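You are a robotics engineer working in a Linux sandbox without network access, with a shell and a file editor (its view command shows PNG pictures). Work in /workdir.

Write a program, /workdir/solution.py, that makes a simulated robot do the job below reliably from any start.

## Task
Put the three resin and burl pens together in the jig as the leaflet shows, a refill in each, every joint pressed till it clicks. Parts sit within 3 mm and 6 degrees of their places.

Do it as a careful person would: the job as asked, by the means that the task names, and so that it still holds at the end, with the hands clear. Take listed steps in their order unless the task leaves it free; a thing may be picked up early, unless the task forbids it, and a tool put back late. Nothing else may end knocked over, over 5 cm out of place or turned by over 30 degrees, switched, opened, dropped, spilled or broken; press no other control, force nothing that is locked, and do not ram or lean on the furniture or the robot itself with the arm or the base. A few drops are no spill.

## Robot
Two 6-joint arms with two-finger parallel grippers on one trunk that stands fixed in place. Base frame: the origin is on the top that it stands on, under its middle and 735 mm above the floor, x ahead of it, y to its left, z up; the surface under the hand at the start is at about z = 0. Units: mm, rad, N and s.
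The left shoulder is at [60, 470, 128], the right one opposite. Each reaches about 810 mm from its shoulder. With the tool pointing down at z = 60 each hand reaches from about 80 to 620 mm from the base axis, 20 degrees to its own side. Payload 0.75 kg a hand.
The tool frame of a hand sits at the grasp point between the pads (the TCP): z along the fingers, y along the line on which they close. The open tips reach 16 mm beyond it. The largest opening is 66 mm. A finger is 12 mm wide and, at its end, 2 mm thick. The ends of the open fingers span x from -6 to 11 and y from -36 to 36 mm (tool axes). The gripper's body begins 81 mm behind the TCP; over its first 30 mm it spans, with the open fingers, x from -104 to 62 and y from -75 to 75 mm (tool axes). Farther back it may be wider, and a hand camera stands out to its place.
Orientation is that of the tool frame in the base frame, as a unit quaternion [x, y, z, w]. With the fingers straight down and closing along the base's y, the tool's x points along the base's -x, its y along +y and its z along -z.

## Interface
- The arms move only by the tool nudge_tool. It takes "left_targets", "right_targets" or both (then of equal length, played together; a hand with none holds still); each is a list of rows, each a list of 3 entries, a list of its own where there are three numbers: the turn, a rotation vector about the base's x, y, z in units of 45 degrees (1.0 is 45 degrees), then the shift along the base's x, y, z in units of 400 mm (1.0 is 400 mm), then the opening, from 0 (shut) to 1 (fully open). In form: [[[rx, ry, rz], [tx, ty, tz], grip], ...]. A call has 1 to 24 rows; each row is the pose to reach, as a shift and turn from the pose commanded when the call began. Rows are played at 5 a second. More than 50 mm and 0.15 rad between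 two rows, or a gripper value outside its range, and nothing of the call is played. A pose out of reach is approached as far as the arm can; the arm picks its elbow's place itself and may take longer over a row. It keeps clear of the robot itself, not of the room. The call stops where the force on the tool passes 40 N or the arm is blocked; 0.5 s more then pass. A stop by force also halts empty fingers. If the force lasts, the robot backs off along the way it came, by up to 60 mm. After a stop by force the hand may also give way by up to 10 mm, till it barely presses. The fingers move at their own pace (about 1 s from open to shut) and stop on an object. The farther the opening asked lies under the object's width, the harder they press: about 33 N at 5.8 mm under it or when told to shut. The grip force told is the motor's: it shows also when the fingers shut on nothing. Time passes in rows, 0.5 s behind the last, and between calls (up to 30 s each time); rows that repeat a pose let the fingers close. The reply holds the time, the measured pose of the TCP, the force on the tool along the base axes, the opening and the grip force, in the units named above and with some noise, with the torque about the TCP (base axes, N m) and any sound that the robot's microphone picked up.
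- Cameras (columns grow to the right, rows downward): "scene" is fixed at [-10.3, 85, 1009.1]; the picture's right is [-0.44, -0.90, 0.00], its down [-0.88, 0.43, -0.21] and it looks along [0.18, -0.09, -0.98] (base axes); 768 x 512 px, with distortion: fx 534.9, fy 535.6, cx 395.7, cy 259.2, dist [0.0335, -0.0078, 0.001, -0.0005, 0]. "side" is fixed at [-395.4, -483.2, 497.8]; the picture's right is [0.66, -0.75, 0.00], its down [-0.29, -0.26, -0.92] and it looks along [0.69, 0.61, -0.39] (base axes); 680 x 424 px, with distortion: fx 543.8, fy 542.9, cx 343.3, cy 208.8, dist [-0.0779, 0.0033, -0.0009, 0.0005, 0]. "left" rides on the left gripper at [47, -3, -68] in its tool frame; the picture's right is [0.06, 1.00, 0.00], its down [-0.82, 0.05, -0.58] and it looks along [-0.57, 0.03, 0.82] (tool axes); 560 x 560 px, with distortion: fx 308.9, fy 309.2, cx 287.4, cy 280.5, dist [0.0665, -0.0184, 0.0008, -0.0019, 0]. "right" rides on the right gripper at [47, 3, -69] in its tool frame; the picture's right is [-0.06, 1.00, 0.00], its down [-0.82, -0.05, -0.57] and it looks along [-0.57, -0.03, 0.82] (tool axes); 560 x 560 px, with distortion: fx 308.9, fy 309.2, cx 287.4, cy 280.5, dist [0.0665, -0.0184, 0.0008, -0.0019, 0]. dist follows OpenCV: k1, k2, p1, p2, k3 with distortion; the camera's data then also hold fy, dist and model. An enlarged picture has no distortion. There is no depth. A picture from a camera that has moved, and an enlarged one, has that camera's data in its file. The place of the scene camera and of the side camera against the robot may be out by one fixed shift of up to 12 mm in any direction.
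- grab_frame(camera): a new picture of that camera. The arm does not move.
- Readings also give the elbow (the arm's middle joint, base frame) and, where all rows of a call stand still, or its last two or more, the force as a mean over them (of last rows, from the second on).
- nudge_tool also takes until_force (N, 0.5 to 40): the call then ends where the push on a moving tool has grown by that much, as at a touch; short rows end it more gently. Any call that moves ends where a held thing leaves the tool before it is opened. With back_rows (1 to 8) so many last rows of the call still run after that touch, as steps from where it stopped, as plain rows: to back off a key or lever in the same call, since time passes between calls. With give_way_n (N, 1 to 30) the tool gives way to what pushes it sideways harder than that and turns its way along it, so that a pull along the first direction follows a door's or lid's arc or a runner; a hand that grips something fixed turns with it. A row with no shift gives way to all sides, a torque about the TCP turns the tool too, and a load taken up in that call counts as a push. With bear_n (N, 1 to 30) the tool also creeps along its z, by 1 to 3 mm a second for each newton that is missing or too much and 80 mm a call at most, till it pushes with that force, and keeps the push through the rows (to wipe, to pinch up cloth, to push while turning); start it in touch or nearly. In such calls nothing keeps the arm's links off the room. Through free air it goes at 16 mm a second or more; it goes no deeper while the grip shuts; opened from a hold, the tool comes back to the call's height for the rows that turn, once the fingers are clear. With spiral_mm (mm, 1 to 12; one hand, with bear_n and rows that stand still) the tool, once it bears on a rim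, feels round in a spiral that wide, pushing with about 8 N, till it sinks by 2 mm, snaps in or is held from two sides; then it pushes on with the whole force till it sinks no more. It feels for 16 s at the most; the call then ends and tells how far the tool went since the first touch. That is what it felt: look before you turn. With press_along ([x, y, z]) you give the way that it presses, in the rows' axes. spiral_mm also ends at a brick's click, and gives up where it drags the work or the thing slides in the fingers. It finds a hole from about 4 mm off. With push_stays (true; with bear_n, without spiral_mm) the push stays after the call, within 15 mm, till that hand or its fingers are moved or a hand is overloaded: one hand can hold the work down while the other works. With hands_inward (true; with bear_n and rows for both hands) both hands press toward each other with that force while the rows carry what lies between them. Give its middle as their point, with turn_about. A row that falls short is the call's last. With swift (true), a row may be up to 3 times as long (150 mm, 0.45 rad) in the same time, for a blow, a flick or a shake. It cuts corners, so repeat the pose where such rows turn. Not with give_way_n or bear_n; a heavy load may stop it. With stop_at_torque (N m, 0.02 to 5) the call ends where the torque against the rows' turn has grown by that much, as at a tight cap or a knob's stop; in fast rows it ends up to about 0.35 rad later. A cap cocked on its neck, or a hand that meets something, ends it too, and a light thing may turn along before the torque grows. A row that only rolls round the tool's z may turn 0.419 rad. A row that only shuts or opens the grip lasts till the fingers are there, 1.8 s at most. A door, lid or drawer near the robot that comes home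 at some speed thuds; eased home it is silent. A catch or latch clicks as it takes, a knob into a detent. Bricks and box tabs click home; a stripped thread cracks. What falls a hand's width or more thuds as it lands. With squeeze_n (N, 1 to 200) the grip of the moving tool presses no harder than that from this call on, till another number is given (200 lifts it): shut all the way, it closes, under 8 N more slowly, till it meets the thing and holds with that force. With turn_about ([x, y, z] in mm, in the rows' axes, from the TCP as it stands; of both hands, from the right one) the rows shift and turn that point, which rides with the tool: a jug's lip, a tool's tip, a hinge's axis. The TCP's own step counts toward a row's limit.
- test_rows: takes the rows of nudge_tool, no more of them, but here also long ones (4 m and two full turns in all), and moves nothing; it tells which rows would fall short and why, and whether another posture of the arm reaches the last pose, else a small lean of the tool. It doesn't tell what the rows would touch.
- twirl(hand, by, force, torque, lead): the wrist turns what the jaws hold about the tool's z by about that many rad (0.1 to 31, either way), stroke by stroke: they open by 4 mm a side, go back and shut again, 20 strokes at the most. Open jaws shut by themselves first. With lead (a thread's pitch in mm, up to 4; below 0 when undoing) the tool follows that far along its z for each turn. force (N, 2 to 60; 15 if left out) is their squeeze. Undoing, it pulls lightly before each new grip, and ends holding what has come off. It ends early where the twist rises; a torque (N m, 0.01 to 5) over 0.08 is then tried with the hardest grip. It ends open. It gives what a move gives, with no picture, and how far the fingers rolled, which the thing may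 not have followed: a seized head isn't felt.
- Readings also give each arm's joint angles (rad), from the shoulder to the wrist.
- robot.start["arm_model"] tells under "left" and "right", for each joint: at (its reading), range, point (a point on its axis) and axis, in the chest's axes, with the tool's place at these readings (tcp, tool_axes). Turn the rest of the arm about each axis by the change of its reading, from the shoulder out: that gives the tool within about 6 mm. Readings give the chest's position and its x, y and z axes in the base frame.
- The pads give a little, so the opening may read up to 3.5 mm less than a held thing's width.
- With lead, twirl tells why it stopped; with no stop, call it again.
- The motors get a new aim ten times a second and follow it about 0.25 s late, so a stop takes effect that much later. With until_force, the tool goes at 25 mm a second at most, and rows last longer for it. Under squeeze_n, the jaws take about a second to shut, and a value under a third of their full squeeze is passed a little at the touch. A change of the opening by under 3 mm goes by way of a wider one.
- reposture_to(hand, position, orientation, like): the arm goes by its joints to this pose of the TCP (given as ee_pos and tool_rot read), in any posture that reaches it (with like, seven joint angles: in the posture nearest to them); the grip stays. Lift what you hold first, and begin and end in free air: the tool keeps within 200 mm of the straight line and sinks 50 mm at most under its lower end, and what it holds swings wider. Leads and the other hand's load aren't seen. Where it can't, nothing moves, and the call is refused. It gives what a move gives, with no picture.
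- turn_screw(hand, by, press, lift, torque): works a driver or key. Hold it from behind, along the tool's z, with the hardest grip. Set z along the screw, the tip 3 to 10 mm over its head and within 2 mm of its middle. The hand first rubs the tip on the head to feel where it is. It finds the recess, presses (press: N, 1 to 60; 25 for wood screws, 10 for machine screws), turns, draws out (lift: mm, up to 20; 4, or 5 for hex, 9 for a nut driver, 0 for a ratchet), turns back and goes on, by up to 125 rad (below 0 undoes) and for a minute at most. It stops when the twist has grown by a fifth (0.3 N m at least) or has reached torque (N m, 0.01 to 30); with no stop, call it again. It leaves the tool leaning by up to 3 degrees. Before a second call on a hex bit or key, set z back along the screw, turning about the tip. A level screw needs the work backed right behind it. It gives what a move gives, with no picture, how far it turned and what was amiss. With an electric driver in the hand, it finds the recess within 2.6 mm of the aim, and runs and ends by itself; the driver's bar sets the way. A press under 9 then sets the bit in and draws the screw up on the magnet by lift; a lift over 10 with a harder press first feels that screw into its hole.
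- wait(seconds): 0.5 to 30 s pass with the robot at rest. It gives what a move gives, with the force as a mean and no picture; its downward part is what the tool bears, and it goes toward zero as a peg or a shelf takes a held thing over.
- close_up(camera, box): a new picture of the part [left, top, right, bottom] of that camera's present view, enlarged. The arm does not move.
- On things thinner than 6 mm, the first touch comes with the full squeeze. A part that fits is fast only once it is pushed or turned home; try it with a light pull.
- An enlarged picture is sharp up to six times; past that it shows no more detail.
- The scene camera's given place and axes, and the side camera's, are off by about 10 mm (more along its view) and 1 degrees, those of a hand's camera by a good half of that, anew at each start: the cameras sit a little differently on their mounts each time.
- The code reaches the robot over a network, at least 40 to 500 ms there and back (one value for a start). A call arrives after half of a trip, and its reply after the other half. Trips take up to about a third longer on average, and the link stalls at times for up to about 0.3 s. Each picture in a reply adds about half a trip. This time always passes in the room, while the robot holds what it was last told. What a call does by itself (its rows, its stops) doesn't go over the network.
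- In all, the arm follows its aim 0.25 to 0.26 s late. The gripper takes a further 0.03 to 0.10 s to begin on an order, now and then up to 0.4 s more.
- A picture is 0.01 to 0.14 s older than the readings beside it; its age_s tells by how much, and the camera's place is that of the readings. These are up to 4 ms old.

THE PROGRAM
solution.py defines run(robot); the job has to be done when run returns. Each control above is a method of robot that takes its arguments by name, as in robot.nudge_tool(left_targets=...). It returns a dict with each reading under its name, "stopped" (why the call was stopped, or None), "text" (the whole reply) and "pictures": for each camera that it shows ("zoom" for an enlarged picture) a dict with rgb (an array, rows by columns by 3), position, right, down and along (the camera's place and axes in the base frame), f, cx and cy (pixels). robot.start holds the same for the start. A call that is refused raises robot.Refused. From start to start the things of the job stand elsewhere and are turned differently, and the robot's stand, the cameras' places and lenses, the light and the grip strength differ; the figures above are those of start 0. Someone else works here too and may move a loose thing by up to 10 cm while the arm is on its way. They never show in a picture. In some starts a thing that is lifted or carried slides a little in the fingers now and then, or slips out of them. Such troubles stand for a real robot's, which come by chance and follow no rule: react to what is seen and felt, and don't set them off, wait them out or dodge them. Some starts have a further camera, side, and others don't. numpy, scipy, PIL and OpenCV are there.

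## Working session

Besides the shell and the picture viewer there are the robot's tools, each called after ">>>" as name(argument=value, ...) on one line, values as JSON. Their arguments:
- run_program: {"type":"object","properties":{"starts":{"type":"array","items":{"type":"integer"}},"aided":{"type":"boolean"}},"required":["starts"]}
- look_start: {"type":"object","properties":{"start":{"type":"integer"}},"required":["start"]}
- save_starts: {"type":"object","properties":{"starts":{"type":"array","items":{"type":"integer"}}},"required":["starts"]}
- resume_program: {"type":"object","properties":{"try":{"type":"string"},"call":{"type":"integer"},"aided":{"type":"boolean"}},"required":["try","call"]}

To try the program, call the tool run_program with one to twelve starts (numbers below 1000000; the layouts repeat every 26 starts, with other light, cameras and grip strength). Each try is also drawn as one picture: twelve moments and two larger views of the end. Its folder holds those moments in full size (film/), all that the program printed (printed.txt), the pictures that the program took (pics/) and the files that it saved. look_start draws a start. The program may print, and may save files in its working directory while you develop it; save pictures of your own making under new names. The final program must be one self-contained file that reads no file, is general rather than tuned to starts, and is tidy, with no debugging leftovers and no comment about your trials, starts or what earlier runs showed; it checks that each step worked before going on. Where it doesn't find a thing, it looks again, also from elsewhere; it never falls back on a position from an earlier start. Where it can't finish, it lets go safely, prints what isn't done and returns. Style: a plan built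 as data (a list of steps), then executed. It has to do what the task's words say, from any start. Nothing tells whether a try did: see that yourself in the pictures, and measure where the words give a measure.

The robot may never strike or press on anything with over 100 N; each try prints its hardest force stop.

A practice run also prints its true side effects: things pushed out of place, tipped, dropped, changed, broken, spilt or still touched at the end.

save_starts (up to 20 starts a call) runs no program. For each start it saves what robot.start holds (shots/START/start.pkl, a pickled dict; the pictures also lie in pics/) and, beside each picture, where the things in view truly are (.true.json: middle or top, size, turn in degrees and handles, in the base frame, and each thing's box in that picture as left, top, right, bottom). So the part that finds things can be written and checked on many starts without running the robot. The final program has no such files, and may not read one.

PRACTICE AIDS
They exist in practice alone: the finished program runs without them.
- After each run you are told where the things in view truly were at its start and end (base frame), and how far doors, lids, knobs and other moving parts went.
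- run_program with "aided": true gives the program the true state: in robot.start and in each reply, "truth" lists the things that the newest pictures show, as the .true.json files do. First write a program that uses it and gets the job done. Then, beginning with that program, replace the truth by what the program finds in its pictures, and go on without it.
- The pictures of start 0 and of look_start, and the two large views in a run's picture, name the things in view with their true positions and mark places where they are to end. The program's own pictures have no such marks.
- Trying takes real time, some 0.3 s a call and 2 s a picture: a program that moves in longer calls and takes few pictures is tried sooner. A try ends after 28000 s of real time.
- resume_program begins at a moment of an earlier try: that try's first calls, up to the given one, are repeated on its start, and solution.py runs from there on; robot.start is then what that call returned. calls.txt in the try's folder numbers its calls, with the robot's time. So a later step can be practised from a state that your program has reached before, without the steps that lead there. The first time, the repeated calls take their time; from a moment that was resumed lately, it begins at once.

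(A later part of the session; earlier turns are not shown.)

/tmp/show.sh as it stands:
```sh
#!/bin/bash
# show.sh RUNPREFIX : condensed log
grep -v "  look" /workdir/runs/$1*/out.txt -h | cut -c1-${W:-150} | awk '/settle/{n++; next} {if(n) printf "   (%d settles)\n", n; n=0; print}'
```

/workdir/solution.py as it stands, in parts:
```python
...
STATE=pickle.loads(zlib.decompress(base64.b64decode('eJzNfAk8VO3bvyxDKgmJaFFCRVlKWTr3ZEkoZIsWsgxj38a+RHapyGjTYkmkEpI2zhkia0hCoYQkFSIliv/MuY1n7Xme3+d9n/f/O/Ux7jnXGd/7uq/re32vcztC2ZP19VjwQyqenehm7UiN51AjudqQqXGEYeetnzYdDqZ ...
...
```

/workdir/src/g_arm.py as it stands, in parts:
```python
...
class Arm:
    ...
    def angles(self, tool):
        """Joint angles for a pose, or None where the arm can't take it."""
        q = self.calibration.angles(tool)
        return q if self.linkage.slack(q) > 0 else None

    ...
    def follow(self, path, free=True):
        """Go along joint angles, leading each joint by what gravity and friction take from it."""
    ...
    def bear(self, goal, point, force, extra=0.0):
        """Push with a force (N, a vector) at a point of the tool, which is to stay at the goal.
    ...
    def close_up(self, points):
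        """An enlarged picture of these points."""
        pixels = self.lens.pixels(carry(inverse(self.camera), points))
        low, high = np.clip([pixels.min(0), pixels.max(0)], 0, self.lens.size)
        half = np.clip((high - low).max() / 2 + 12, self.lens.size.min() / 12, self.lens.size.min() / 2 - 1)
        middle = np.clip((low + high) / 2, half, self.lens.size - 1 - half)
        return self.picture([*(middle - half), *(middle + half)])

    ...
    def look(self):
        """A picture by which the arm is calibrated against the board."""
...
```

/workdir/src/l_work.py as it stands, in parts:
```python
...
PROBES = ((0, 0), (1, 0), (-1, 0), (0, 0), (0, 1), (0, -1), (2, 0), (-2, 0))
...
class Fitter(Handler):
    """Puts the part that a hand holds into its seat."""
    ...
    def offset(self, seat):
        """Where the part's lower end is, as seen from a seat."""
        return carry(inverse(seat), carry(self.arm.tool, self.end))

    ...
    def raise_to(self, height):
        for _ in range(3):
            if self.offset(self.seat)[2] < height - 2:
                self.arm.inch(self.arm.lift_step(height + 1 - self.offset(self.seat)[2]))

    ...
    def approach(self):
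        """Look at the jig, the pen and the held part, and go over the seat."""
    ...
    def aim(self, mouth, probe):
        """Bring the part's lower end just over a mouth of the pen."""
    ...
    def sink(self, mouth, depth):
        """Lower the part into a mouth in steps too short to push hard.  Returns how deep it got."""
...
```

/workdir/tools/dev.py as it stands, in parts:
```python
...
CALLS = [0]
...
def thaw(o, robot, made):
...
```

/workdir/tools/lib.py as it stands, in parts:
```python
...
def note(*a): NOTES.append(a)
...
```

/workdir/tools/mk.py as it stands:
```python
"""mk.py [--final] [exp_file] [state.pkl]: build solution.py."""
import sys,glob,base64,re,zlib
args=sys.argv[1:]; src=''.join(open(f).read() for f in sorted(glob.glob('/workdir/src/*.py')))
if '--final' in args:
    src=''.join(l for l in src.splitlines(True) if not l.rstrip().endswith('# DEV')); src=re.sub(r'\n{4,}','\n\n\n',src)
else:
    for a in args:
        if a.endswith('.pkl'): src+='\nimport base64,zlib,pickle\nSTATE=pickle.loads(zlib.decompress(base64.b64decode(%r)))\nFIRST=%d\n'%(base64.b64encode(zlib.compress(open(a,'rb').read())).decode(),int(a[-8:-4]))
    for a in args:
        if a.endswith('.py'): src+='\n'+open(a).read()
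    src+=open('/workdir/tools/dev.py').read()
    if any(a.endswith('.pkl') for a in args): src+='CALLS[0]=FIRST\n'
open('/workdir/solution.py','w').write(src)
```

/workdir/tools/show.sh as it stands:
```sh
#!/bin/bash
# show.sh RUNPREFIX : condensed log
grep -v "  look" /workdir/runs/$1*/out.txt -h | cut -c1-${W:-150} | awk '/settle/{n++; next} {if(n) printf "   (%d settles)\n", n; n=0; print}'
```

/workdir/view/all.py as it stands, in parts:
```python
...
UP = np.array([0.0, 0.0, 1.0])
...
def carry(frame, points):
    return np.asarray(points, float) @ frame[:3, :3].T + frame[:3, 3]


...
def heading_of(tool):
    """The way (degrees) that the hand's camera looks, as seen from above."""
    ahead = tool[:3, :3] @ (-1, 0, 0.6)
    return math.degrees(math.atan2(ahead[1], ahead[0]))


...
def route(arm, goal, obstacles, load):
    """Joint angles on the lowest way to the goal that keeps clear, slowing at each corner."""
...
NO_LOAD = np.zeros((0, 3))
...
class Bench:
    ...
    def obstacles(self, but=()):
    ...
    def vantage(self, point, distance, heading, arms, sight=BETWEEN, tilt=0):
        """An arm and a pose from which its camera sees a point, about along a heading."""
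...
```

```bash
cd /workdir && tools/show.sh 035
```

```text
== checkpoint 623 gold clip cap cpu 0
   put roll 0 cost 0.38
   fit 626 held gold clip cap 50/64 [-17.8  -6.6 256.4] axis [10.5  4.9] change [-0.2  0.   0.3] [-0.4 -0.2 -0.4]
   fit 626 jig 22/30 [ 0.1 -0.  -0. ] axis [0. 0.] 0.0
   fit 627 teal short barrel 111/129 [-18.8  62.6 131.3] axis [ 0.1 -0.2] moved [0.  0.4 0.1]
   put roll 0 cost 0.39
   fit 629 held gold clip cap 58/94 [-17.7  62.9 190.1] axis [ 0.1 -0.5] change [0.1 0.1 0.4] [ 0.1  0.1 -0.2]
   fit 629 teal short barrel 98/129 [-18.6  62.2 131. ] axis [ 0.3 -0. ] moved [ 0.3 -0.3 -0.3]
   (3 settles)
   fit 633 held gold clip cap 60/94 [-18.2  62.6 178.7] axis [0.5 0.4] change [ 0.  -0.  -0.2] [-0.1 -0.   0.1]
   fit 633 teal short barrel 90/119 [-18.4  62.3 131.1] axis [0.4 0.1] moved [0.4 0.2 0. ]
   (1 settles)
   dip [0.2 1.1 0.1]
   bear 3 [1.  1.3 7.6] pinch [1.5 1.5] [-0.7 -5.1  4.9  6.1  1.6  2.6] 12.9
   bear 6 [ 1.2 -0.6  7.4] pinch [ 1.7 -0.3] [-0.7 -3.   2.9  7.9 -4.8  1.4] 12.9
   bear 9 [ 1.  -0.5  7.3] pinch [ 1.5 -0.2] [-0.3 -0.6 -1.   6.1 -0.8  0.8] 12.9
   bear 12 [-0.5 -1.2  7.2] pinch [ 0.1 -0.9] [-1.   0.9 -0.8  0.6 -5.6 -0.9] 12.9
   bear 0 [-0.2 -0.2  7.8] pinch [0.4 0. ] [-0.5  1.6 -1.2  0.6  0.1 -0.7] 12.9
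   fit 641 held gold clip cap 62/94 [-18.2  63.5 176.1] axis [ 0.2 -0.6] change [ 0.1 -0.1  0.2] [-0. -0.  0.]
   fit 641 teal short barrel 85/112 [-18.1  63.8 131. ] axis [0.6 1.3] moved [ 0.4  2.5 -0. ]
   (2 settles)
   dip [ 0.9 -0.3 -0.1]
   bear 3 [ 0.7 -2.9  7.5] pinch [ 1.3 -2.7] [  1.6  12.2 -22.3   2.5   7.5  -4.3] 12.9
   bear 6 [ 1.2 -2.7  7.3] pinch [ 1.8 -2.4] [  1.4   7.1 -13.3   4.4   1.2  -1.7] 12.9
   bear 9 [ 1.1 -2.9  7.2] pinch [ 1.7 -2.5] [  1.3   5.8 -10.1   4.2  -2.5  -1.2] 12.9
   bear 12 [ 1.2 -2.3  7.1] pinch [ 1.9 -1.9] [ 1.1 -0.   0.3  4.1 -8.9 -1. ] 12.9
   bear 0 [1.4 0.9 7.6] pinch [1.9 1.1] [ 0.9 -1.7  2.3  3.9  3.6 -0.8] 12.9
   fit 652 held gold clip cap 69/94 [-16.7  65.5 173.8] axis [0.3 1.2] change [-0.3 -0.1  2.3] [-0.  -0.1  0. ]
   fit 652 teal short barrel 79/114 [-18.4  61.4 131. ] axis [0.5 0.3] moved [-0.4 -3.2 -0. ]
   (5 settles)
   dip [-0.7 -1.2  0. ]
   bear 3 [ 1.5 -0.   7.4] pinch [2.1 0.3] [ 1.9 -4.6  5.9  1.2 -3.1  8.5] 12.9
   bear 6 [ 1.7 -1.4  7.2] pinch [ 2.4 -1.1] [ 1.9 -0.  -0.9  3.8 -3.2  0.6] 12.9
   bear 9 [ 1.4 -1.9  6.7] pinch [ 2.1 -1.6] [ 2.1  0.3 -1.6  1.9 -5.3  0.9] 12.9
   bear 12 [ 1.8 -3.1  5.9] pinch [ 2.5 -2.7] [ 2.5  1.8 -4.8  3.7 -7.2  1.9] 12.9
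   bear 0 [-1.  -1.3  1.2] pinch [-0.3 -0.8] [-1.7 -3.7 -6.7  0.3 -2.9  0.4] 12.9
   fit 664 held gold clip cap 60/93 [-18.7  61.7 179. ] axis [0.8 0.3] change [-0.8  0.5  0.9] [ 0.  -0.1  0.8]
   fit 664 teal short barrel 95/121 [-18.7  61.9 130.9] axis [0.5 0.1] moved [-0.3  0.4 -0.1]
   (7 settles)
   dip [0.6 0.3 1.6]
   dip [1.3 1.8 0.2]
   bear 3 [ 3.6 -0.4  7.7] pinch [ 4.1 -0.2] [ 4.7 -2.5  0.7  4.6  2.6  4.9] 12.9
   bear 6 [ 3.2 -1.1  7.4] pinch [ 3.7 -0.8] [ 4.3 -1.7  1.1  4.  -1.1  2.9] 12.9
   bear 9 [ 3.1 -2.3  7.3] pinch [ 3.6 -2. ] [ 4.   2.  -4.9  5.8 -1.5  1.4] 12.9
   bear 12 [ 2.2 -3.7  7.1] pinch [ 2.8 -3.3] [ 2.6  2.6 -4.9  5.9 -9.4 -2.5] 12.9
   bear 0 [ 1.9 -1.1  8.1] pinch [ 2.4 -1. ] [ 2.4  3.3 -3.9  3.7  1.3 -2.1] 12.9
   fit 680 held gold clip cap 60/95 [-17.3  61.5 176.9] axis [ 0.6 -0.7] change [0.2 0.1 0.1] [0.  0.1 0. ]
   fit 680 teal short barrel 92/116 [-18.5  62.3 131. ] axis [0.6 0.1] moved [0.3 0.4 0.2]
   (2 settles)
   dip [-0.2  0.9  0.1]
   bear 3 [-0.3 -3.2  2.2] pinch [ 0.4 -2.8] [  2.    1.9 -18.1  -4.7   0.6  -1.9] 12.9
   bear 6 [ 1.1 -2.2  1.7] pinch [ 1.6 -1.9] [ 1.7 -0.2  0.2  1.1 -8.7  2.4] 12.9
   bear 9 [ 1.7 -1.7  1.4] pinch [ 2.2 -1.5] [ 1.6  1.6 -4.9  5.9 -1.4 -5.7] 12.9
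   bear 12 [ 1.5 -2.5  1.2] pinch [ 2.  -2.2] [ 1.2  1.9 -3.9  5.5 -5.8 -0.1] 12.9
   bear 14 [-0.4 -2.5  1.1] pinch [ 0.2 -2.2] [-1.8  4.7 -8.6  5.4 -4.6 -2.8] 12.9
   bear 16 [-1.6 -1.7  0.9] pinch [-1.1 -1.4] [-3.5  3.4 -5.9  3.5 -5.3 -2.6] 12.9
   bear 18 [-1.7 -1.8  1. ] pinch [-1.2 -1.5] [-3.8  3.1 -4.6  3.2 -7.   0.7] 12.9
   bear 20 [-2.2 -0.9  0.8] pinch [-1.7 -0.7] [-3.8  1.7 -2.2  0.3 -5.8  2.7] 12.9
   bear 23 [-2.4 -0.8  0.7] pinch [-1.8 -0.6] [-4.2  1.5 -1.7  0.1 -6.2  1. ] 12.9
   bear 26 [-2.5 -1.2  0.5] pinch [-1.9 -0.9] [-4.2  1.6 -1.7  0.  -7.9  1.2] 12.9
   bear 29 [-2.6 -1.1  0.4] pinch [-2.  -0.8] [-4.4  1.3 -0.8 -0.1 -8.2  1.6] 12.9
   bear 0 [-2.   0.4  1.8] pinch [-1.5  0.6] [-4.1  2.6 -0.8  1.8 -0.4  0.7] 12.9
   fit 697 held gold clip cap 62/93 [-20.2  62.5 176.4] axis [ 0.5 -1.1] change [0. 0. 0.] [-0.  0.  0.]
   fit 697 teal short barrel 87/111 [-18.3  62.4 130.9] axis [0.4 0.1] moved [-0.   0.1 -0.1]
   (5 settles)
   dip [ 0.5 -2.1 -0.9]
   bear 3 [ 0.3 -3.2  2.1] pinch [ 1.  -2.9] [  1.7   4.5 -21.8   0.3   4.1  -9.1] 12.9
   bear 6 [ 1.9 -1.3  1.6] pinch [ 2.4 -1.1] [ 1.9  2.5 -7.5  5.8  3.1  0.7] 12.9
   bear 9 [ 1.6 -2.3  1.5] pinch [ 2.1 -2.1] [ 1.4  1.9 -3.9  5.4 -5.3 -3.4] 12.9
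   bear 12 [ 1.7 -2.4  1.4] pinch [ 2.3 -2.1] [  1.2  -3.2   5.6   5.3 -14.2  -3.3] 12.9
   bear 14 [ 1.2 -1.9  1.3] pinch [ 1.7 -1.6] [ 0.7  2.2 -5.1  5.7 -2.8 -3.1] 12.9
   bear 16 [-0.3 -1.9  1.1] pinch [ 0.3 -1.6] [-0.4  2.2 -3.1  0.2 -6.6 -2.9] 12.9
   bear 18 [-0.7 -1.1  1. ] pinch [-0.  -0.8] [-0.3  2.8 -3.8 -1.7 -2.   1.5] 12.9
   bear 20 [-1.4 -1.5  0.7] pinch [-0.7 -1.2] [-1.6  2.4 -3.2 -1.5 -5.6  1.6] 12.9
   bear 23 [-1.5 -1.   0.7] pinch [-0.9 -0.7] [-1.8  3.1 -4.  -2.  -2.7  2.2] 12.9
   bear 26 [-2.4 -1.4  0.6] pinch [-1.8 -1.1] [-4.   3.  -3.9 -0.  -6.6  2.2] 12.9
   bear 29 [-2.5 -1.5  0.5] pinch [-1.9 -1.2] [-4.1  3.  -3.8 -0.1 -7.1  2.4] 12.9
   bear 0 [-2.6  0.4  2.6] pinch [-2.   0.5] [-4.   3.1  1.8 -2.1 -3.3  2.6] 12.9
   fit 717 held gold clip cap 65/94 [-20.6  61.6 177.2] axis [ 0.3 -0.9] change [-0.   0.   0.5] [-0. -0. -0.]
   fit 717 teal short barrel 88/114 [-18.9  62.2 130.9] axis [0.  0.2] moved [-0.9 -0.1 -0. ]
   (6 settles)
   dip [1.8 0.4 0.1]
   bear 3 [ 2.4 -3.6  7.7] pinch [ 2.9 -3.4] [  4.8  10.  -18.3   1.6   4.1  -3.9] 12.9
   bear 6 [ 2.4 -3.3  7.6] pinch [ 3. -3.] [ 4.5  5.9 -9.7  1.2 -2.3 -5.1] 12.9
   bear 9 [ 2.9 -3.5  7.5] pinch [ 3.5 -3.2] [ 4.5  4.2 -7.7  4.1 -4.6 -0.9] 12.9
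   bear 12 [ 3.2 -3.3  7.3] pinch [ 3.7 -3. ] [ 4.7  2.3 -4.4  4.2 -6.4 -0.6] 12.9
   bear 0 [ 3.4 -0.8  7.7] pinch [ 3.9 -0.6] [ 4.2  0.7 -2.   5.9  3.3 -0.2] 12.9
   fit 731 held gold clip cap 54/95 [-17.4  62.5 177. ] axis [ 0.  -0.7] change [ 0.  -0.1  1.5] [ 0.1  0.  -0. ]
   fit 731 teal short barrel 92/117 [-18.2  62.2 130.9] axis [0.6 0.1] moved [ 1.2 -0.  -0. ]
   (4 settles)
   dip [-1.1  0.1  0. ]
   bear 3 [-1.6 -3.1  2.1] pinch [-1.  -2.7] [ -0.6   2.5 -19.4  -3.7  -0.3   3.9] 12.9
   bear 6 [ 0.3 -0.9  1.5] pinch [ 0.8 -0.7] [ 0.3  2.  -5.4  1.5  0.8 -2.4] 12.9
   bear 9 [ 0.4 -1.2  1.4] pinch [ 0.9 -1. ] [ 0.   2.4 -5.   3.2 -0.8 -1.3] 12.9
   bear 12 [ 0.2 -1.5  1.4] pinch [ 0.7 -1.3] [-0.5  2.6 -4.8  3.4 -2.7 -1.1] 12.9
   bear 14 [ 0.  -2.1  1. ] pinch [ 0.5 -1.8] [-0.6  3.3 -6.7  3.6 -3.9 -1.1] 12.9
   bear 16 [-0.2 -2.7  1.1] pinch [ 0.3 -2.4] [-0.9  3.  -4.3  3.1 -8.9  1.6] 12.9
   bear 18 [-0.5 -1.2  1.1] pinch [ 0.1 -1. ] [-1.5  3.3 -5.9  3.1 -1.4 -0.5] 12.9
   bear 20 [-1.1 -1.8  1. ] pinch [-0.5 -1.5] [-1.8  3.2 -4.7  0.9 -5.7 -0.6] 12.9
   bear 23 [-1.5 -1.9  0.9] pinch [-1.  -1.6] [-2.3  3.  -3.9 -0.1 -7.3  1.6] 12.9
   bear 26 [-3.4 -1.3  0.7] pinch [-2.9 -1. ] [-5.6  2.7 -3.4 -0.3 -8.4 -2.2] 12.9
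   bear 29 [-4.  -1.9  0.7] pinch [-3.4 -1.5] [ -6.7   2.5  -1.8  -0.2 -13.2   2.2] 12.9
   bear 0 [-3.4  2.2  2. ] pinch [-2.9  2.3] [-6.4  1.9 -0.6  1.2  5.3  0.2] 12.9
TROUBLE gold clip cap it does not go in
== checkpoint 750 trouble cpu 2
```

```bash
cd /workdir && cat > exp/c1.py <<'E'

def run(robot):
    bench = thaw(STATE, robot, {})
    f = Fitter(bench, "teal"); arm = f.arm; f.approach()
    other = [a for a in bench.arms if a is not arm][0]
    mouth = carry(f.seat, UP * 8)
    a2, tool = bench.vantage(mouth, 270, heading_of(arm.tool) - 100, [other], tilt=45)
    other.follow(route(other, other.angles(tool), bench.obstacles(), NO_LOAD)); bench.parked = []; other.look()
    box = mouth + 18 * np.vstack([np.eye(3), -np.eye(3)])
    for probe in PROBES:
        f.aim(8, probe); f.sink(8, 0.1)
        for force in (3, 6, 9):
            arm.bear(f.tool(f.seat, f.offset(f.seat)[2]), f.end, -force * UP); print('B', force, f.offset(f.seat), CALLS[0])
        if f.offset(f.seat)[2] < 4: break
        arm.bear(f.tool(f.seat, f.offset(f.seat)[2]), f.end, 0 * UP); f.raise_to(13)
    for a in (arm, other):
        p = a.close_up(box); p.entry['fits'] += [("held gold clip cap", arm.tool @ bench.hold), ("teal short barrel", f.base.pose)]; print(CALLS[0])
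    note("checkpoint", bench, "pressed")
E
python3 tools/mk.py exp/c1.py runs/032_start0/state_0623.pkl
```

```text
(no output)
```

>>> resume_program(try="032_start0", call=623)

```text
start 0: the program ran to its end; ended at 1217 s after 58 calls; force stops 0; side effects: pn short teal is still touched; pn cap teal is still touched; picture: runs/036_start0/film.png
truly, at the start (base frame, mm): gold nib middle [217.0, 185.0, 41.0], turned -90.0 degrees; ink refill middle [363.0, -136.0, 71.0], turned -90.0 degrees; silver nib middle [217.0, 237.0, 41.0], turned -90.0 degrees; ink refill middle [364.0, -188.0, 71.0], turned -90.0 degrees; black nib middle [217.0, 289.0, 41.0], turned -90.0 degrees; ink refill middle [364.0, -239.0, 71.0], turned -90.0 degrees; long teal barrel middle [118.0, 171.0, 29.0], turned -33.0 degrees; gold band middle [363.0, 289.0, 38.0], turned -90.0 degrees; short teal barrel middle [410.0, -177.0, 39.0], turned 100.0 degrees; gold clip cap middle [215.0, -187.0, 46.0], turned -90.0 degrees; long red barrel middle [422.0, 290.0, 47.0], turned 25.0 degrees; silver band middle [363.0, 185.0, 38.0], turned -90.0 degrees; short red barrel middle [279.0, -313.0, 21.0], turned 137.0 degrees; silver clip cap middle [215.0, -239.0, 46.0], turned -90.0 degrees; long purple barrel middle [167.0, 58.0, 29.0], turned -35.0 degrees; black band middle [363.0, 237.0, 38.0], turned -90.0 degrees
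truly, at the end (base frame, mm): gold nib middle [271.0, 87.0, 49.0], turned -100.0 degrees; silver nib middle [271.0, 25.0, 49.0], turned -101.0 degrees; black nib middle [271.0, -37.0, 49.0], turned -118.0 degrees; long teal barrel middle [274.0, 83.0, 90.0], turned -29.0 degrees; gold band middle [276.0, 80.0, 128.0], turned -131.0 degrees; short teal barrel middle [277.0, 78.0, 151.0], turned 136.0 degrees; gold clip cap middle [271.0, 87.0, 165.0], turned -91.0 degrees; long red barrel middle [271.0, 25.0, 91.0], turned -15.0 degrees; silver band middle [271.0, 25.0, 129.0], turned -117.0 degrees; short red barrel middle [271.0, 25.0, 152.0], turned -86.0 degrees; silver clip cap middle [215.0, -239.0, 46.0], turned -90.0 degrees; long purple barrel middle [271.0, -37.0, 91.0], turned -53.0 degrees; black band middle [271.0, -37.0, 129.0], turned -115.0 degrees; short purple barrel middle [271.0, -37.0, 152.0], turned -97.0 degrees; black clip cap middle [215.0, -135.0, 46.0], turned -90.0 degrees; pen jig middle [265.0, 25.0, 35.0], turned -90.0 degrees
B 9 [ 3.1 -3.5  7.1] 648
B 3 [ 2.3 -3.2  7.6] 656
B 6 [ 2.3 -2.3  7.4] 657
B 9 [ 3.2 -2.6  7.2] 658
B 3 [ 0.1 -1.7  7.5] 667
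B 6 [ 0.9 -1.8  7. ] 668
B 9 [ 1.3 -2.5  6.7] 669
B 3 [ 0.6 -2.4  0.9] 677
B 6 [ 3.  -1.5  0.2] 678
B 9 [ 3.1 -3.  -0.2] 679
680
681
```

```bash
cd /workdir && ls && wc -l src/*.py && python3 tools/ov.py 036 -s700 -c2 r680 r681 680 681
```

```text
exp
pics
runs
shots
solution.py
src
src_old
start0
tools
view
  120 src/a_geometry.py
  211 src/b_picture.py
  148 src/c_board.py
  140 src/d_kinematics.py
   30 src/e_fingers.py
  128 src/f_shapes.py
  261 src/g_arm.py
  128 src/h_sight.py
  104 src/i_space.py
  306 src/j_bench.py
  140 src/k_plan.py
  274 src/l_work.py
   37 src/m_run.py
 2027 total
```

```bash
cd /workdir && cat src/f_shapes.py src/g_arm.py
```

```text
# ------------------------------------------------------------------------------------ the parts

class Shape:
    """A turned part: (height, radius) from its lower end to its upper, the bores of its ends, the
    heights of lines round it, the block of a clip, and the heights between which it mirrors."""

    def __init__(self, profile, bores=(0.0, 0.0), lines=(), clip=None, mirrors=(0, 0)):
        self.profile, self.bores, self.lines, self.clip = np.array(profile, float), bores, lines, clip
        self.mirrors = mirrors
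        self.length, self.radius = self.profile[-1, 0], self.profile[:, 1].max()

    def radius_at(self, heights):
        return np.interp(heights, *self.profile.T, left=0, right=0)

    def covers(self, points, eye):
        """Which points the part hides from the eye; both are given in the part's frame."""
        steps = np.r_[0.5, 1, 2, 3:40:1.5, 40:160:4]
        path = points[:, None] + unit(eye - points)[:, None] * steps[:, None]
        return (np.hypot(path[..., 0], path[..., 1]) < self.radius_at(path[..., 2]) - 0.25).any(1)

    def surface(self, low=-99.0, high=999.0):
        """Points on the part's surface between two heights."""
        heights = np.linspace(max(low, 0), min(high, self.length), 9)
        angles = np.linspace(0, 2 * math.pi, 12, endpoint=False)
        return np.array([(radius * math.cos(angle), radius * math.sin(angle), height)
                         for height, radius in zip(heights, self.radius_at(heights)) for angle in angles])

    def outline(self, eye, floor=-99.0):
        """The edges that show from the eye, where all below a height is hidden."""
        gap = min(1.5, self.radius / 4)
        ring = np.vstack([(0, 0), self.profile, (self.length, 0)])
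        run = np.diff(ring, axis=0)
        normals = unit(np.column_stack([run[:, 0], -run[:, 1]]))
        far, bearing = math.hypot(eye[0], eye[1]) + 1e-6, math.atan2(eye[1], eye[0])
        pieces = []

        def add(angles, z, r, along, keep, contrast=PAINTED):
            c, s, zero = np.cos(angles), np.sin(angles), np.zeros_like(angles)
            tangents = np.column_stack([along[0] * c - along[1] * s, along[0] * s + along[1] * c,
                                        along[2] + zero])
            points = np.column_stack([r * c, r * s, z + zero])
            pieces.append((points[keep], tangents[keep], np.tile(contrast, (keep.sum(), 1))))

        for (z, r), (dz, dr) in zip(ring, run):
            cosine = (r + dr / dz * (eye[2] - z)) / far if dz > 1.2 else 2.0
            if abs(cosine) < 0.98:
                shares = np.arange(0.5, max(1, round(dz / gap))) / max(1, round(dz / gap))
                for side in (1, -1):
                    add(np.full(len(shares), bearing + side * math.acos(cosine)), z + dz * shares,
                        r + dr * shares, side * unit(np.array([dr, 0, dz])), shares > 0)
        for (z, r), below, above in zip(self.profile, normals, normals[1:]):
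            corner = below[0] * above[1] - below[1] * above[0]
            if corner > 0.15 and r > 0.5:
                angles = np.linspace(0, 2 * math.pi, round(6 * r / gap) + 6, endpoint=False)
                facing = [n[0] * (far * np.cos(angles - bearing) - r) + n[1] * (eye[2] - z) > 0
                          for n in (below, above)]
                add(angles, z, r, (0, 1, 0), facing[0] | facing[1] if corner > 0.5 else facing[0] != facing[1])
        for z in self.lines:
            angles = bearing + np.linspace(-1.1, 1.1, 9)
            add(angles, z, self.radius_at(z), (0, 1, 0), far * np.cos(angles - bearing) > self.radius)
        for z, bore, side in ((0.0, self.bores[0], -1), (self.length, self.bores[1], 1)):
            if bore and side * (eye[2] - z) > 0.15 * far:
                angles = np.linspace(0, 2 * math.pi, 24, endpoint=False)
                add(angles, z, bore, (0, side, 0), angles >= 0, DARKER)
        if self.clip:
            clip = Blocks([self.clip], gap=gap)(eye)
            pieces.append((clip.points, clip.tangents, 0 * clip.contrast))
        points, tangents, contrast = (np.vstack(column) for column in zip(*pieces))
        shown = (~self.covers(points, eye) & ~behind([self.clip] if self.clip else [], points, eye)
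                 & ((points[:, 2] <= self.mirrors[0]) | (points[:, 2] >= self.mirrors[1]))
                 & ((points[:, 2] > floor) | (np.hypot(*points[:, :2].T) > self.radius + 1)))
        return Outline(points[shown], tangents[shown], contrast[shown])


@dataclass(frozen=True)
class Kind:
    name: str
    shape: Shape
    seat: float           # height of its lower end in the finished pen
    entry: float          # how far above its seat it meets the pen
    tight: float          # how far above its seat the pressing begins; 0 if it is just set in
    pinches: tuple        # heights at which it may be held, the best first
    resin: tuple = None   # the heights between which it is resin
    rack: tuple = None    # x, sign of y, and z of its places on the board, and how deep it sits there


NIB = Kind("nib", Shape([(0, 1.9), (12, 6.0), (16, 6.45), (28.2, 6.6), (28.21, 7.0), (34, 7.0),
                         (34.01, 4.2), (40.5, 4.2), (42, 3.6)], (0, 3.0)),
           HOLE_FLOOR, 24, 0, (32.5,), rack=(-RACK_X, 1, 20.0, 21.2))
LONG = Kind("long barrel", Shape([(0, 6.95), (14, 7.58), (28, 7.98), (43, 8.05), (58, 7.77)], (4.5, 4.5)),
            62, 8, 8, (42, 34, 51, 24, 14), resin=(0, 43))
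BAND = Kind("band", Shape([(0, 3.6), (1.5, 4.2), (8, 4.2), (8.01, 7.8), (9.5, 8.3), (18.5, 8.3), (20, 7.8),
                           (20.01, 4.2), (32.5, 4.2), (34, 3.6)], (3.0, 3.0), (11.9, 12.85, 15.9, 16.85)),
            112, 8, 8, (15.5, 18), rack=(RACK_X, 1, 21.0, 8.0))
REFILL = Kind("refill", Shape([(0, 0.5), (3.5, 1.2), (5.3, 2.6), (90, 2.6), (97.3, 2.6), (98, 1.9)],
                              lines=(90,), mirrors=(9, 90)),
              62, 84, 0, (70, 50, 40), rack=(RACK_X, -1, 22.0, 30.0))
SHORT = Kind("short barrel", Shape([(0, 7.8), (14, 8.08), (28, 7.8), (42, 7.0)], (4.5, 4.5)),
             132, 28, 14, (27, 35, 18, 10), resin=(10, 42))
CAP = Kind("clip cap", Shape([(0, 3.6), (1.5, 4.2), (8, 4.2), (8.01, 7.2), (16.7, 7.2), (20.1, 6.0), (22, 0.1)],
                             clip=((-10.65, -2.2, -23), (-8.6, 2.2, 12.7), PAINTED)),
           166, 8, 8, (14.5,), rack=(-RACK_X, -1, 47.3, 8.0))


@dataclass(eq=False)
class Part:
    kind: Kind
    colour: str
    pose: np.ndarray = None    # z along its axis, from its lower end; None while it is missing
    last: tuple = (0, 0, 0)    # where it was before it went missing
    racked: bool = False
    fitted: bool = False

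    def __str__(self):
        return f"{self.colour} {self.kind.name}"

    @property
    def lying(self):
        return lean(self.pose) > 45

    @property
    def middle(self):
        return carry(self.pose, (0, 0, self.kind.shape.length / 2))

    def surface(self):
        return carry(self.pose, self.kind.shape.surface())


# ------------------------------------------------------------------------------------ moving

class Trouble(Exception):
    """Something did not go as planned; the step may be tried again."""


STIFFNESS = np.array([43.0, 265.0, 227.0, 78.0, 45.0, 10.4])   # of the joints, N m per rad
FRICTION = np.array([4.5, 10.0, 5.5, 2.5, 3.0, 4.5]) * 1e-3    # how far they trail, rad
NIMBLE = np.array([1.0, 0.6, 1.0, 3.0, 3.0, 0.0]) * 1e-3       # their shares in a fine correction
WIDEST = 66.0
PINCH = np.array([3.3, 0.0, 12.0])   # the point of the tool that is put on a part's axis


class Servo:
    """Learns how far each soft joint's command has to lead: for gravity, always, and for friction."""

    def __init__(self):
        self.gains = np.column_stack([-5 / STIFFNESS, np.zeros(6), FRICTION])
        self.covariance = np.array([np.diag(np.square([2 / stiffness, 0.002, 0.3 * friction]))
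                                    for stiffness, friction in zip(STIFFNESS, FRICTION)])

    def lead(self, leverage, direction):
        return (self.gains * np.column_stack([leverage, np.ones(6), direction])).sum(1)

    def learn(self, leverage, direction, trailed, joints):
        for j in joints:
            terms, covariance = np.array([leverage[j], 1, direction[j]]), self.covariance[j]
            covariance[1, 1] += 0.0007 ** 2
            gain = covariance @ terms / (terms @ covariance @ terms + 0.002 ** 2)
            self.gains[j] += gain * np.clip(trailed[j] - terms @ self.gains[j], -0.012, 0.012)
            covariance -= np.outer(gain, terms @ covariance)


class Arm:
    """One arm with its hand and camera.  Poses are true ones, in the board's frame."""

    def __init__(self, robot, side):
        self.robot, self.side = robot, side
        self.linkage = Linkage(robot.start["arm_model"][side], robot.start["chest position"])
        self.servo = Servo()
        self.command = None      # the commanded joint angles, while they are known
        self.opening = WIDEST    # the commanded opening
        self.clicked = self.popped = False
        self.calibrated = False
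        self.balance = np.ones(3)
        self.read(robot.start)
        self.lens = Picture(robot.start["pictures"][side])
        mount = inverse(self.linkage.tool(self.q)) @ self.lens.told
        self.calibration = Calibration(self.linkage, pose(), mount)
        self.calibrate_mount(self.lens)

    @property
    def tool(self):
        return self.calibration.tool(self.q)

    @property
    def camera(self):
        return self.calibration.camera(self.q)

    def angles(self, tool):
        """Joint angles for a pose, or None where the arm can't take it."""
        q = self.calibration.angles(tool)
        return q if self.linkage.slack(q) > 0 else None

    def read(self, reply):
        self.joints = list(reply[f"{self.side}_joint angles"])
        self.width = reply[f"{self.side}_width"]
        self.refine(reply[f"{self.side}_ee_pos"])

    def refine(self, position):
        """Refine the coarse readings of the joints by the finer one of the tool's place."""
        q = np.array(self.joints)[MOVING_JOINTS] * self.linkage.signs
        slopes = self.linkage.slopes(q, (0, 0, 0))
        miss = position - self.linkage.tool(q)[:3, 3]
        self.q = q + slopes.T @ np.linalg.solve(slopes @ slopes.T + 200 ** 2 * np.eye(3), miss)

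    def lead(self, q, direction=np.zeros(6)):
        return self.servo.lead(self.linkage.leverage(q), direction)

    def anchor(self):
        """Command the pose that the arm is in, so that later shifts start from a known command."""
        if self.command is None:
            command = self.q + self.lead(self.q)
            tool = self.linkage.tool(command)
            self.read(self.robot.reposture_to(
                hand=self.side, position=tool[:3, 3].tolist(), like=self.joints,
                orientation=Rotation.from_matrix(tool[:3, :3]).as_quat().tolist()))
            self.command = command

    def play(self, commands):
        for first in range(0, len(commands), 24):
            self.anchor()
            batch, before, start = commands[first:first + 24], self.q, self.linkage.tool(self.command)
            rows = [[(turn_vector(tool[:3, :3] @ start[:3, :3].T) / (math.pi / 4)).tolist(),
                     ((tool - start)[:3, 3] / 400).tolist(), self.opening / WIDEST]
                    for tool in map(self.linkage.tool, batch)]
            reply = self.robot.nudge_tool(**{f"{self.side}_targets": rows})
            self.read(reply)
            note("play", self, reply, batch)  # DEV
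            self.calibration.travelled(self.q - before)
            self.clicked |= any(sound in reply["text"] for sound in ("snap", "click"))
            self.popped |= "heard: pop" in reply["text"]
            changed = any(words in reply["text"] for words in ("now the measured", "out of reach"))
            self.command = None if changed or reply["stopped"] else batch[-1]
            if reply["stopped"]:
                raise Trouble(f"the {self.side} arm was stopped ({reply['stopped']})")

    def follow(self, path, free=True):
        """Go along joint angles, leading each joint by what gravity and friction take from it."""
        points, commands = [self.q, *path], []
        for k, q in enumerate(path):
            ahead = points[min(k + 4, len(path))] - points[max(0, min(k, len(path) - 8))]
            direction = np.clip(ahead / 0.002, -1, 1)
            commands.append(q + self.lead(q, direction))
        self.play(commands + commands[-1:] * 2 + [path[-1] + self.lead(path[-1])])
        if free:
            moved = (np.abs(direction) == 1) & ((self.q - points[0]) * direction > 0.004)
            note("learn", self, direction, commands[-1] - self.q, moved, self.lead(self.q, direction), points[0])  # DEV
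            self.servo.learn(self.linkage.leverage(self.q), direction, commands[-1] - self.q,
                             np.flatnonzero(moved))

    def between(self, start, end, eased=False):
        """Joint angles from start to end, close enough together to be played as rows."""
        count = 4 if eased else 1
        while True:
            shares = np.linspace(0, 1, count + 1)
            path = start + np.outer((1 - np.cos(math.pi * shares)) / 2 if eased else shares, end - start)
            tools = [self.linkage.tool(q) for q in path]
            steps = np.array([step_between(a, b) for a, b in zip(tools, tools[1:])])
            excess = max(np.linalg.norm(steps[:, 3:], axis=1).max() / 38,
                         np.linalg.norm(steps[:, :3], axis=1).max() / 0.12)
            if excess <= 1:
                return list(path[1:])
            count = math.ceil(count * excess)

    def line(self, goal, pace=3.0, free=True):
        """Move the tool straight to a pose, by `pace` mm a row."""
        start = self.tool
        step = step_between(start, goal)
        count = math.ceil(max(np.linalg.norm(step[3:]), 200 * np.linalg.norm(step[:3]), 3 * pace) / pace)
        path = [self.calibration.angles(blend(start, goal, k / count)) for k in range(1, count + 1)]
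        if any(q is None for q in path) or np.abs(np.diff([self.q, *path], axis=0)).max() > 0.3:
            raise Trouble(f"the {self.side} arm can't go straight there")
        self.follow(path, free)

    def slopes(self, q, point):
        return self.calibration.origin()[:3, :3] @ self.linkage.slopes(q, point)

    def inch(self, step, eagerness=1.0):
        """Turn some joints by a small step, while the others stand still."""
        self.anchor()
        direction = np.sign(step) * (np.abs(step) > 0.0005)
        rest = np.where(direction != 0, self.q + self.lead(self.q), self.command)
        friction = (self.lead(self.q, direction) - self.lead(self.q)) * eagerness
        step = step * np.abs(direction)
        shares = np.linspace(0, 1, 3 + int(np.abs(step).max() / 0.003))
        self.play([rest + 0.6 * friction] + [rest + friction + share * step for share in (*shares[1:], 1, 1)]
                  + [rest + step])

    def lift_step(self, height):
        """The step of the shoulder alone that lifts the tool so far."""
        return np.eye(6)[1] * height / self.slopes(self.q, PINCH)[2, 1]

    def settle(self, goal, point=PINCH, aside=0.7, upward=1.3):
        """Bring a point of the tool to where the goal has it.  Tells whether it got near enough."""
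        eagerness, weights = np.ones(6), np.array([1, 1, 0.3])
        for tries in range(15):
            miss, before = carry(goal, point) - carry(self.tool, point), self.q
            note("settle", miss)  # DEV
            easing = 1 + max(0, tries - 8) / 10
            near = np.linalg.norm(miss[:2]) < aside * easing
            if near and abs(miss[2]) < upward * easing:
                return True
            if np.linalg.norm(miss[:2]) > 5:
                self.line(shifted(goal, UP * max(0, -miss[2])), 1.0)
                continue
            if near or abs(miss[2]) > upward + 1:
                step = self.lift_step(0.8 * miss[2])
            else:
                slopes = weights[:, None] * self.slopes(self.q, point) * NIMBLE
                step = NIMBLE * (slopes.T @ np.linalg.solve(slopes @ slopes.T + 0.04 * np.eye(3), miss * weights))
            self.inch(step, eagerness)
            done, asked = (self.q - before) * np.sign(step), np.abs(step)
            eagerness += (asked > 0.0005) * (0.2 * (done < 0.3 * asked) - 0.2 * (done > asked + 0.002))
        return False

    def bear(self, goal, point, force, extra=0.0):
        """Push with a force (N, a vector) at a point of the tool, which is to stay at the goal.

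        Returns by how much the joints miss the goal; `extra` is added to their commands.
        """
        q = self.calibration.angles(goal)
        if q is None:
            raise Trouble(f"the {self.side} arm can't press there")
        twist = force @ self.slopes(q, point) / 1000 / STIFFNESS
        command = q + self.lead(q, np.clip(twist / 0.004, -1, 1)) + twist + extra
        self.anchor()
        halfway = (self.command + command) / 2
        self.play(self.between(self.command, halfway) + self.between(halfway, command))
        return q - self.q

    def grip(self, opening):
        self.opening = opening
        self.anchor()
        self.play([self.command] * 2)

    def picture(self, box=None):
        reply = (self.robot.grab_frame(camera=self.side) if box is None
                 else self.robot.close_up(camera=self.side, box=[float(edge) for edge in box]))
        picture = Picture(reply["pictures"][self.side if box is None else "zoom"], self.balance)
        self.refine((picture.told @ inverse(self.calibration.told_mount))[:3, 3])
        picture.pose = self.camera
        hide_fingers(picture, self.calibration.mount(), self.width)
        note("picture", self, picture, box)  # DEV
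        return picture

    def close_up(self, points):
        """An enlarged picture of these points."""
        pixels = self.lens.pixels(carry(inverse(self.camera), points))
        low, high = np.clip([pixels.min(0), pixels.max(0)], 0, self.lens.size)
        half = np.clip((high - low).max() / 2 + 12, self.lens.size.min() / 12, self.lens.size.min() / 2 - 1)
        middle = np.clip((low + high) / 2, half, self.lens.size - 1 - half)
        return self.picture([*(middle - half), *(middle + half)])

    def calibrate_mount(self, picture):
        """Learn how the camera sits on the hand from where it sees the fingers."""
        def fingers(state):
            return inverse(self.calibration.mount(state))

        outline = finger_outline(self.width)
        guess, _, trust = self.calibration.predict(fingers)
        matches = [match_edges(picture, lambda eye: outline, guess, trust, (20, 12, 6, 3, 2),
                               shifted(guess, (x, y, z)))
                   for x in (-8, 0, 8) for y in (-8, 0, 8) for z in range(-28, 29, 7)]
        note("fingers", self.side, max(m.share for m in matches))  # DEV
        self.calibration.correct(fingers, max(matches, key=lambda match: match.found))

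    def look(self):
        """A picture by which the arm is calibrated against the board."""
        def board(state):
            return inverse(self.calibration.camera(self.q, state))

        picture = self.picture()
        guess, _, trust = self.calibration.predict(board)
        match = match_edges(picture, board_outline, guess, trust, (10, 6, 4, 3, 2))
        if not self.calibrated or match.share < 0.7:
            match = search_board(picture, guess, trust, 0.05 if self.calibrated else 0.16)
        before = self.tool  # DEV
        if match.share > 0.3 and match.found > (30 if self.calibrated else 80):
            self.calibration.correct(board, match)
            picture.pose = self.camera
            balance = white_balance(picture)
            if balance is not None:
                balance = self.balance + (balance - self.balance) * (0.2 if self.calibrated else 1)
                picture.smooth *= balance / self.balance
                self.balance = balance
            self.calibrated = True
        note("look", self, picture, match, step_between(before, self.tool))  # DEV
        return picture
```

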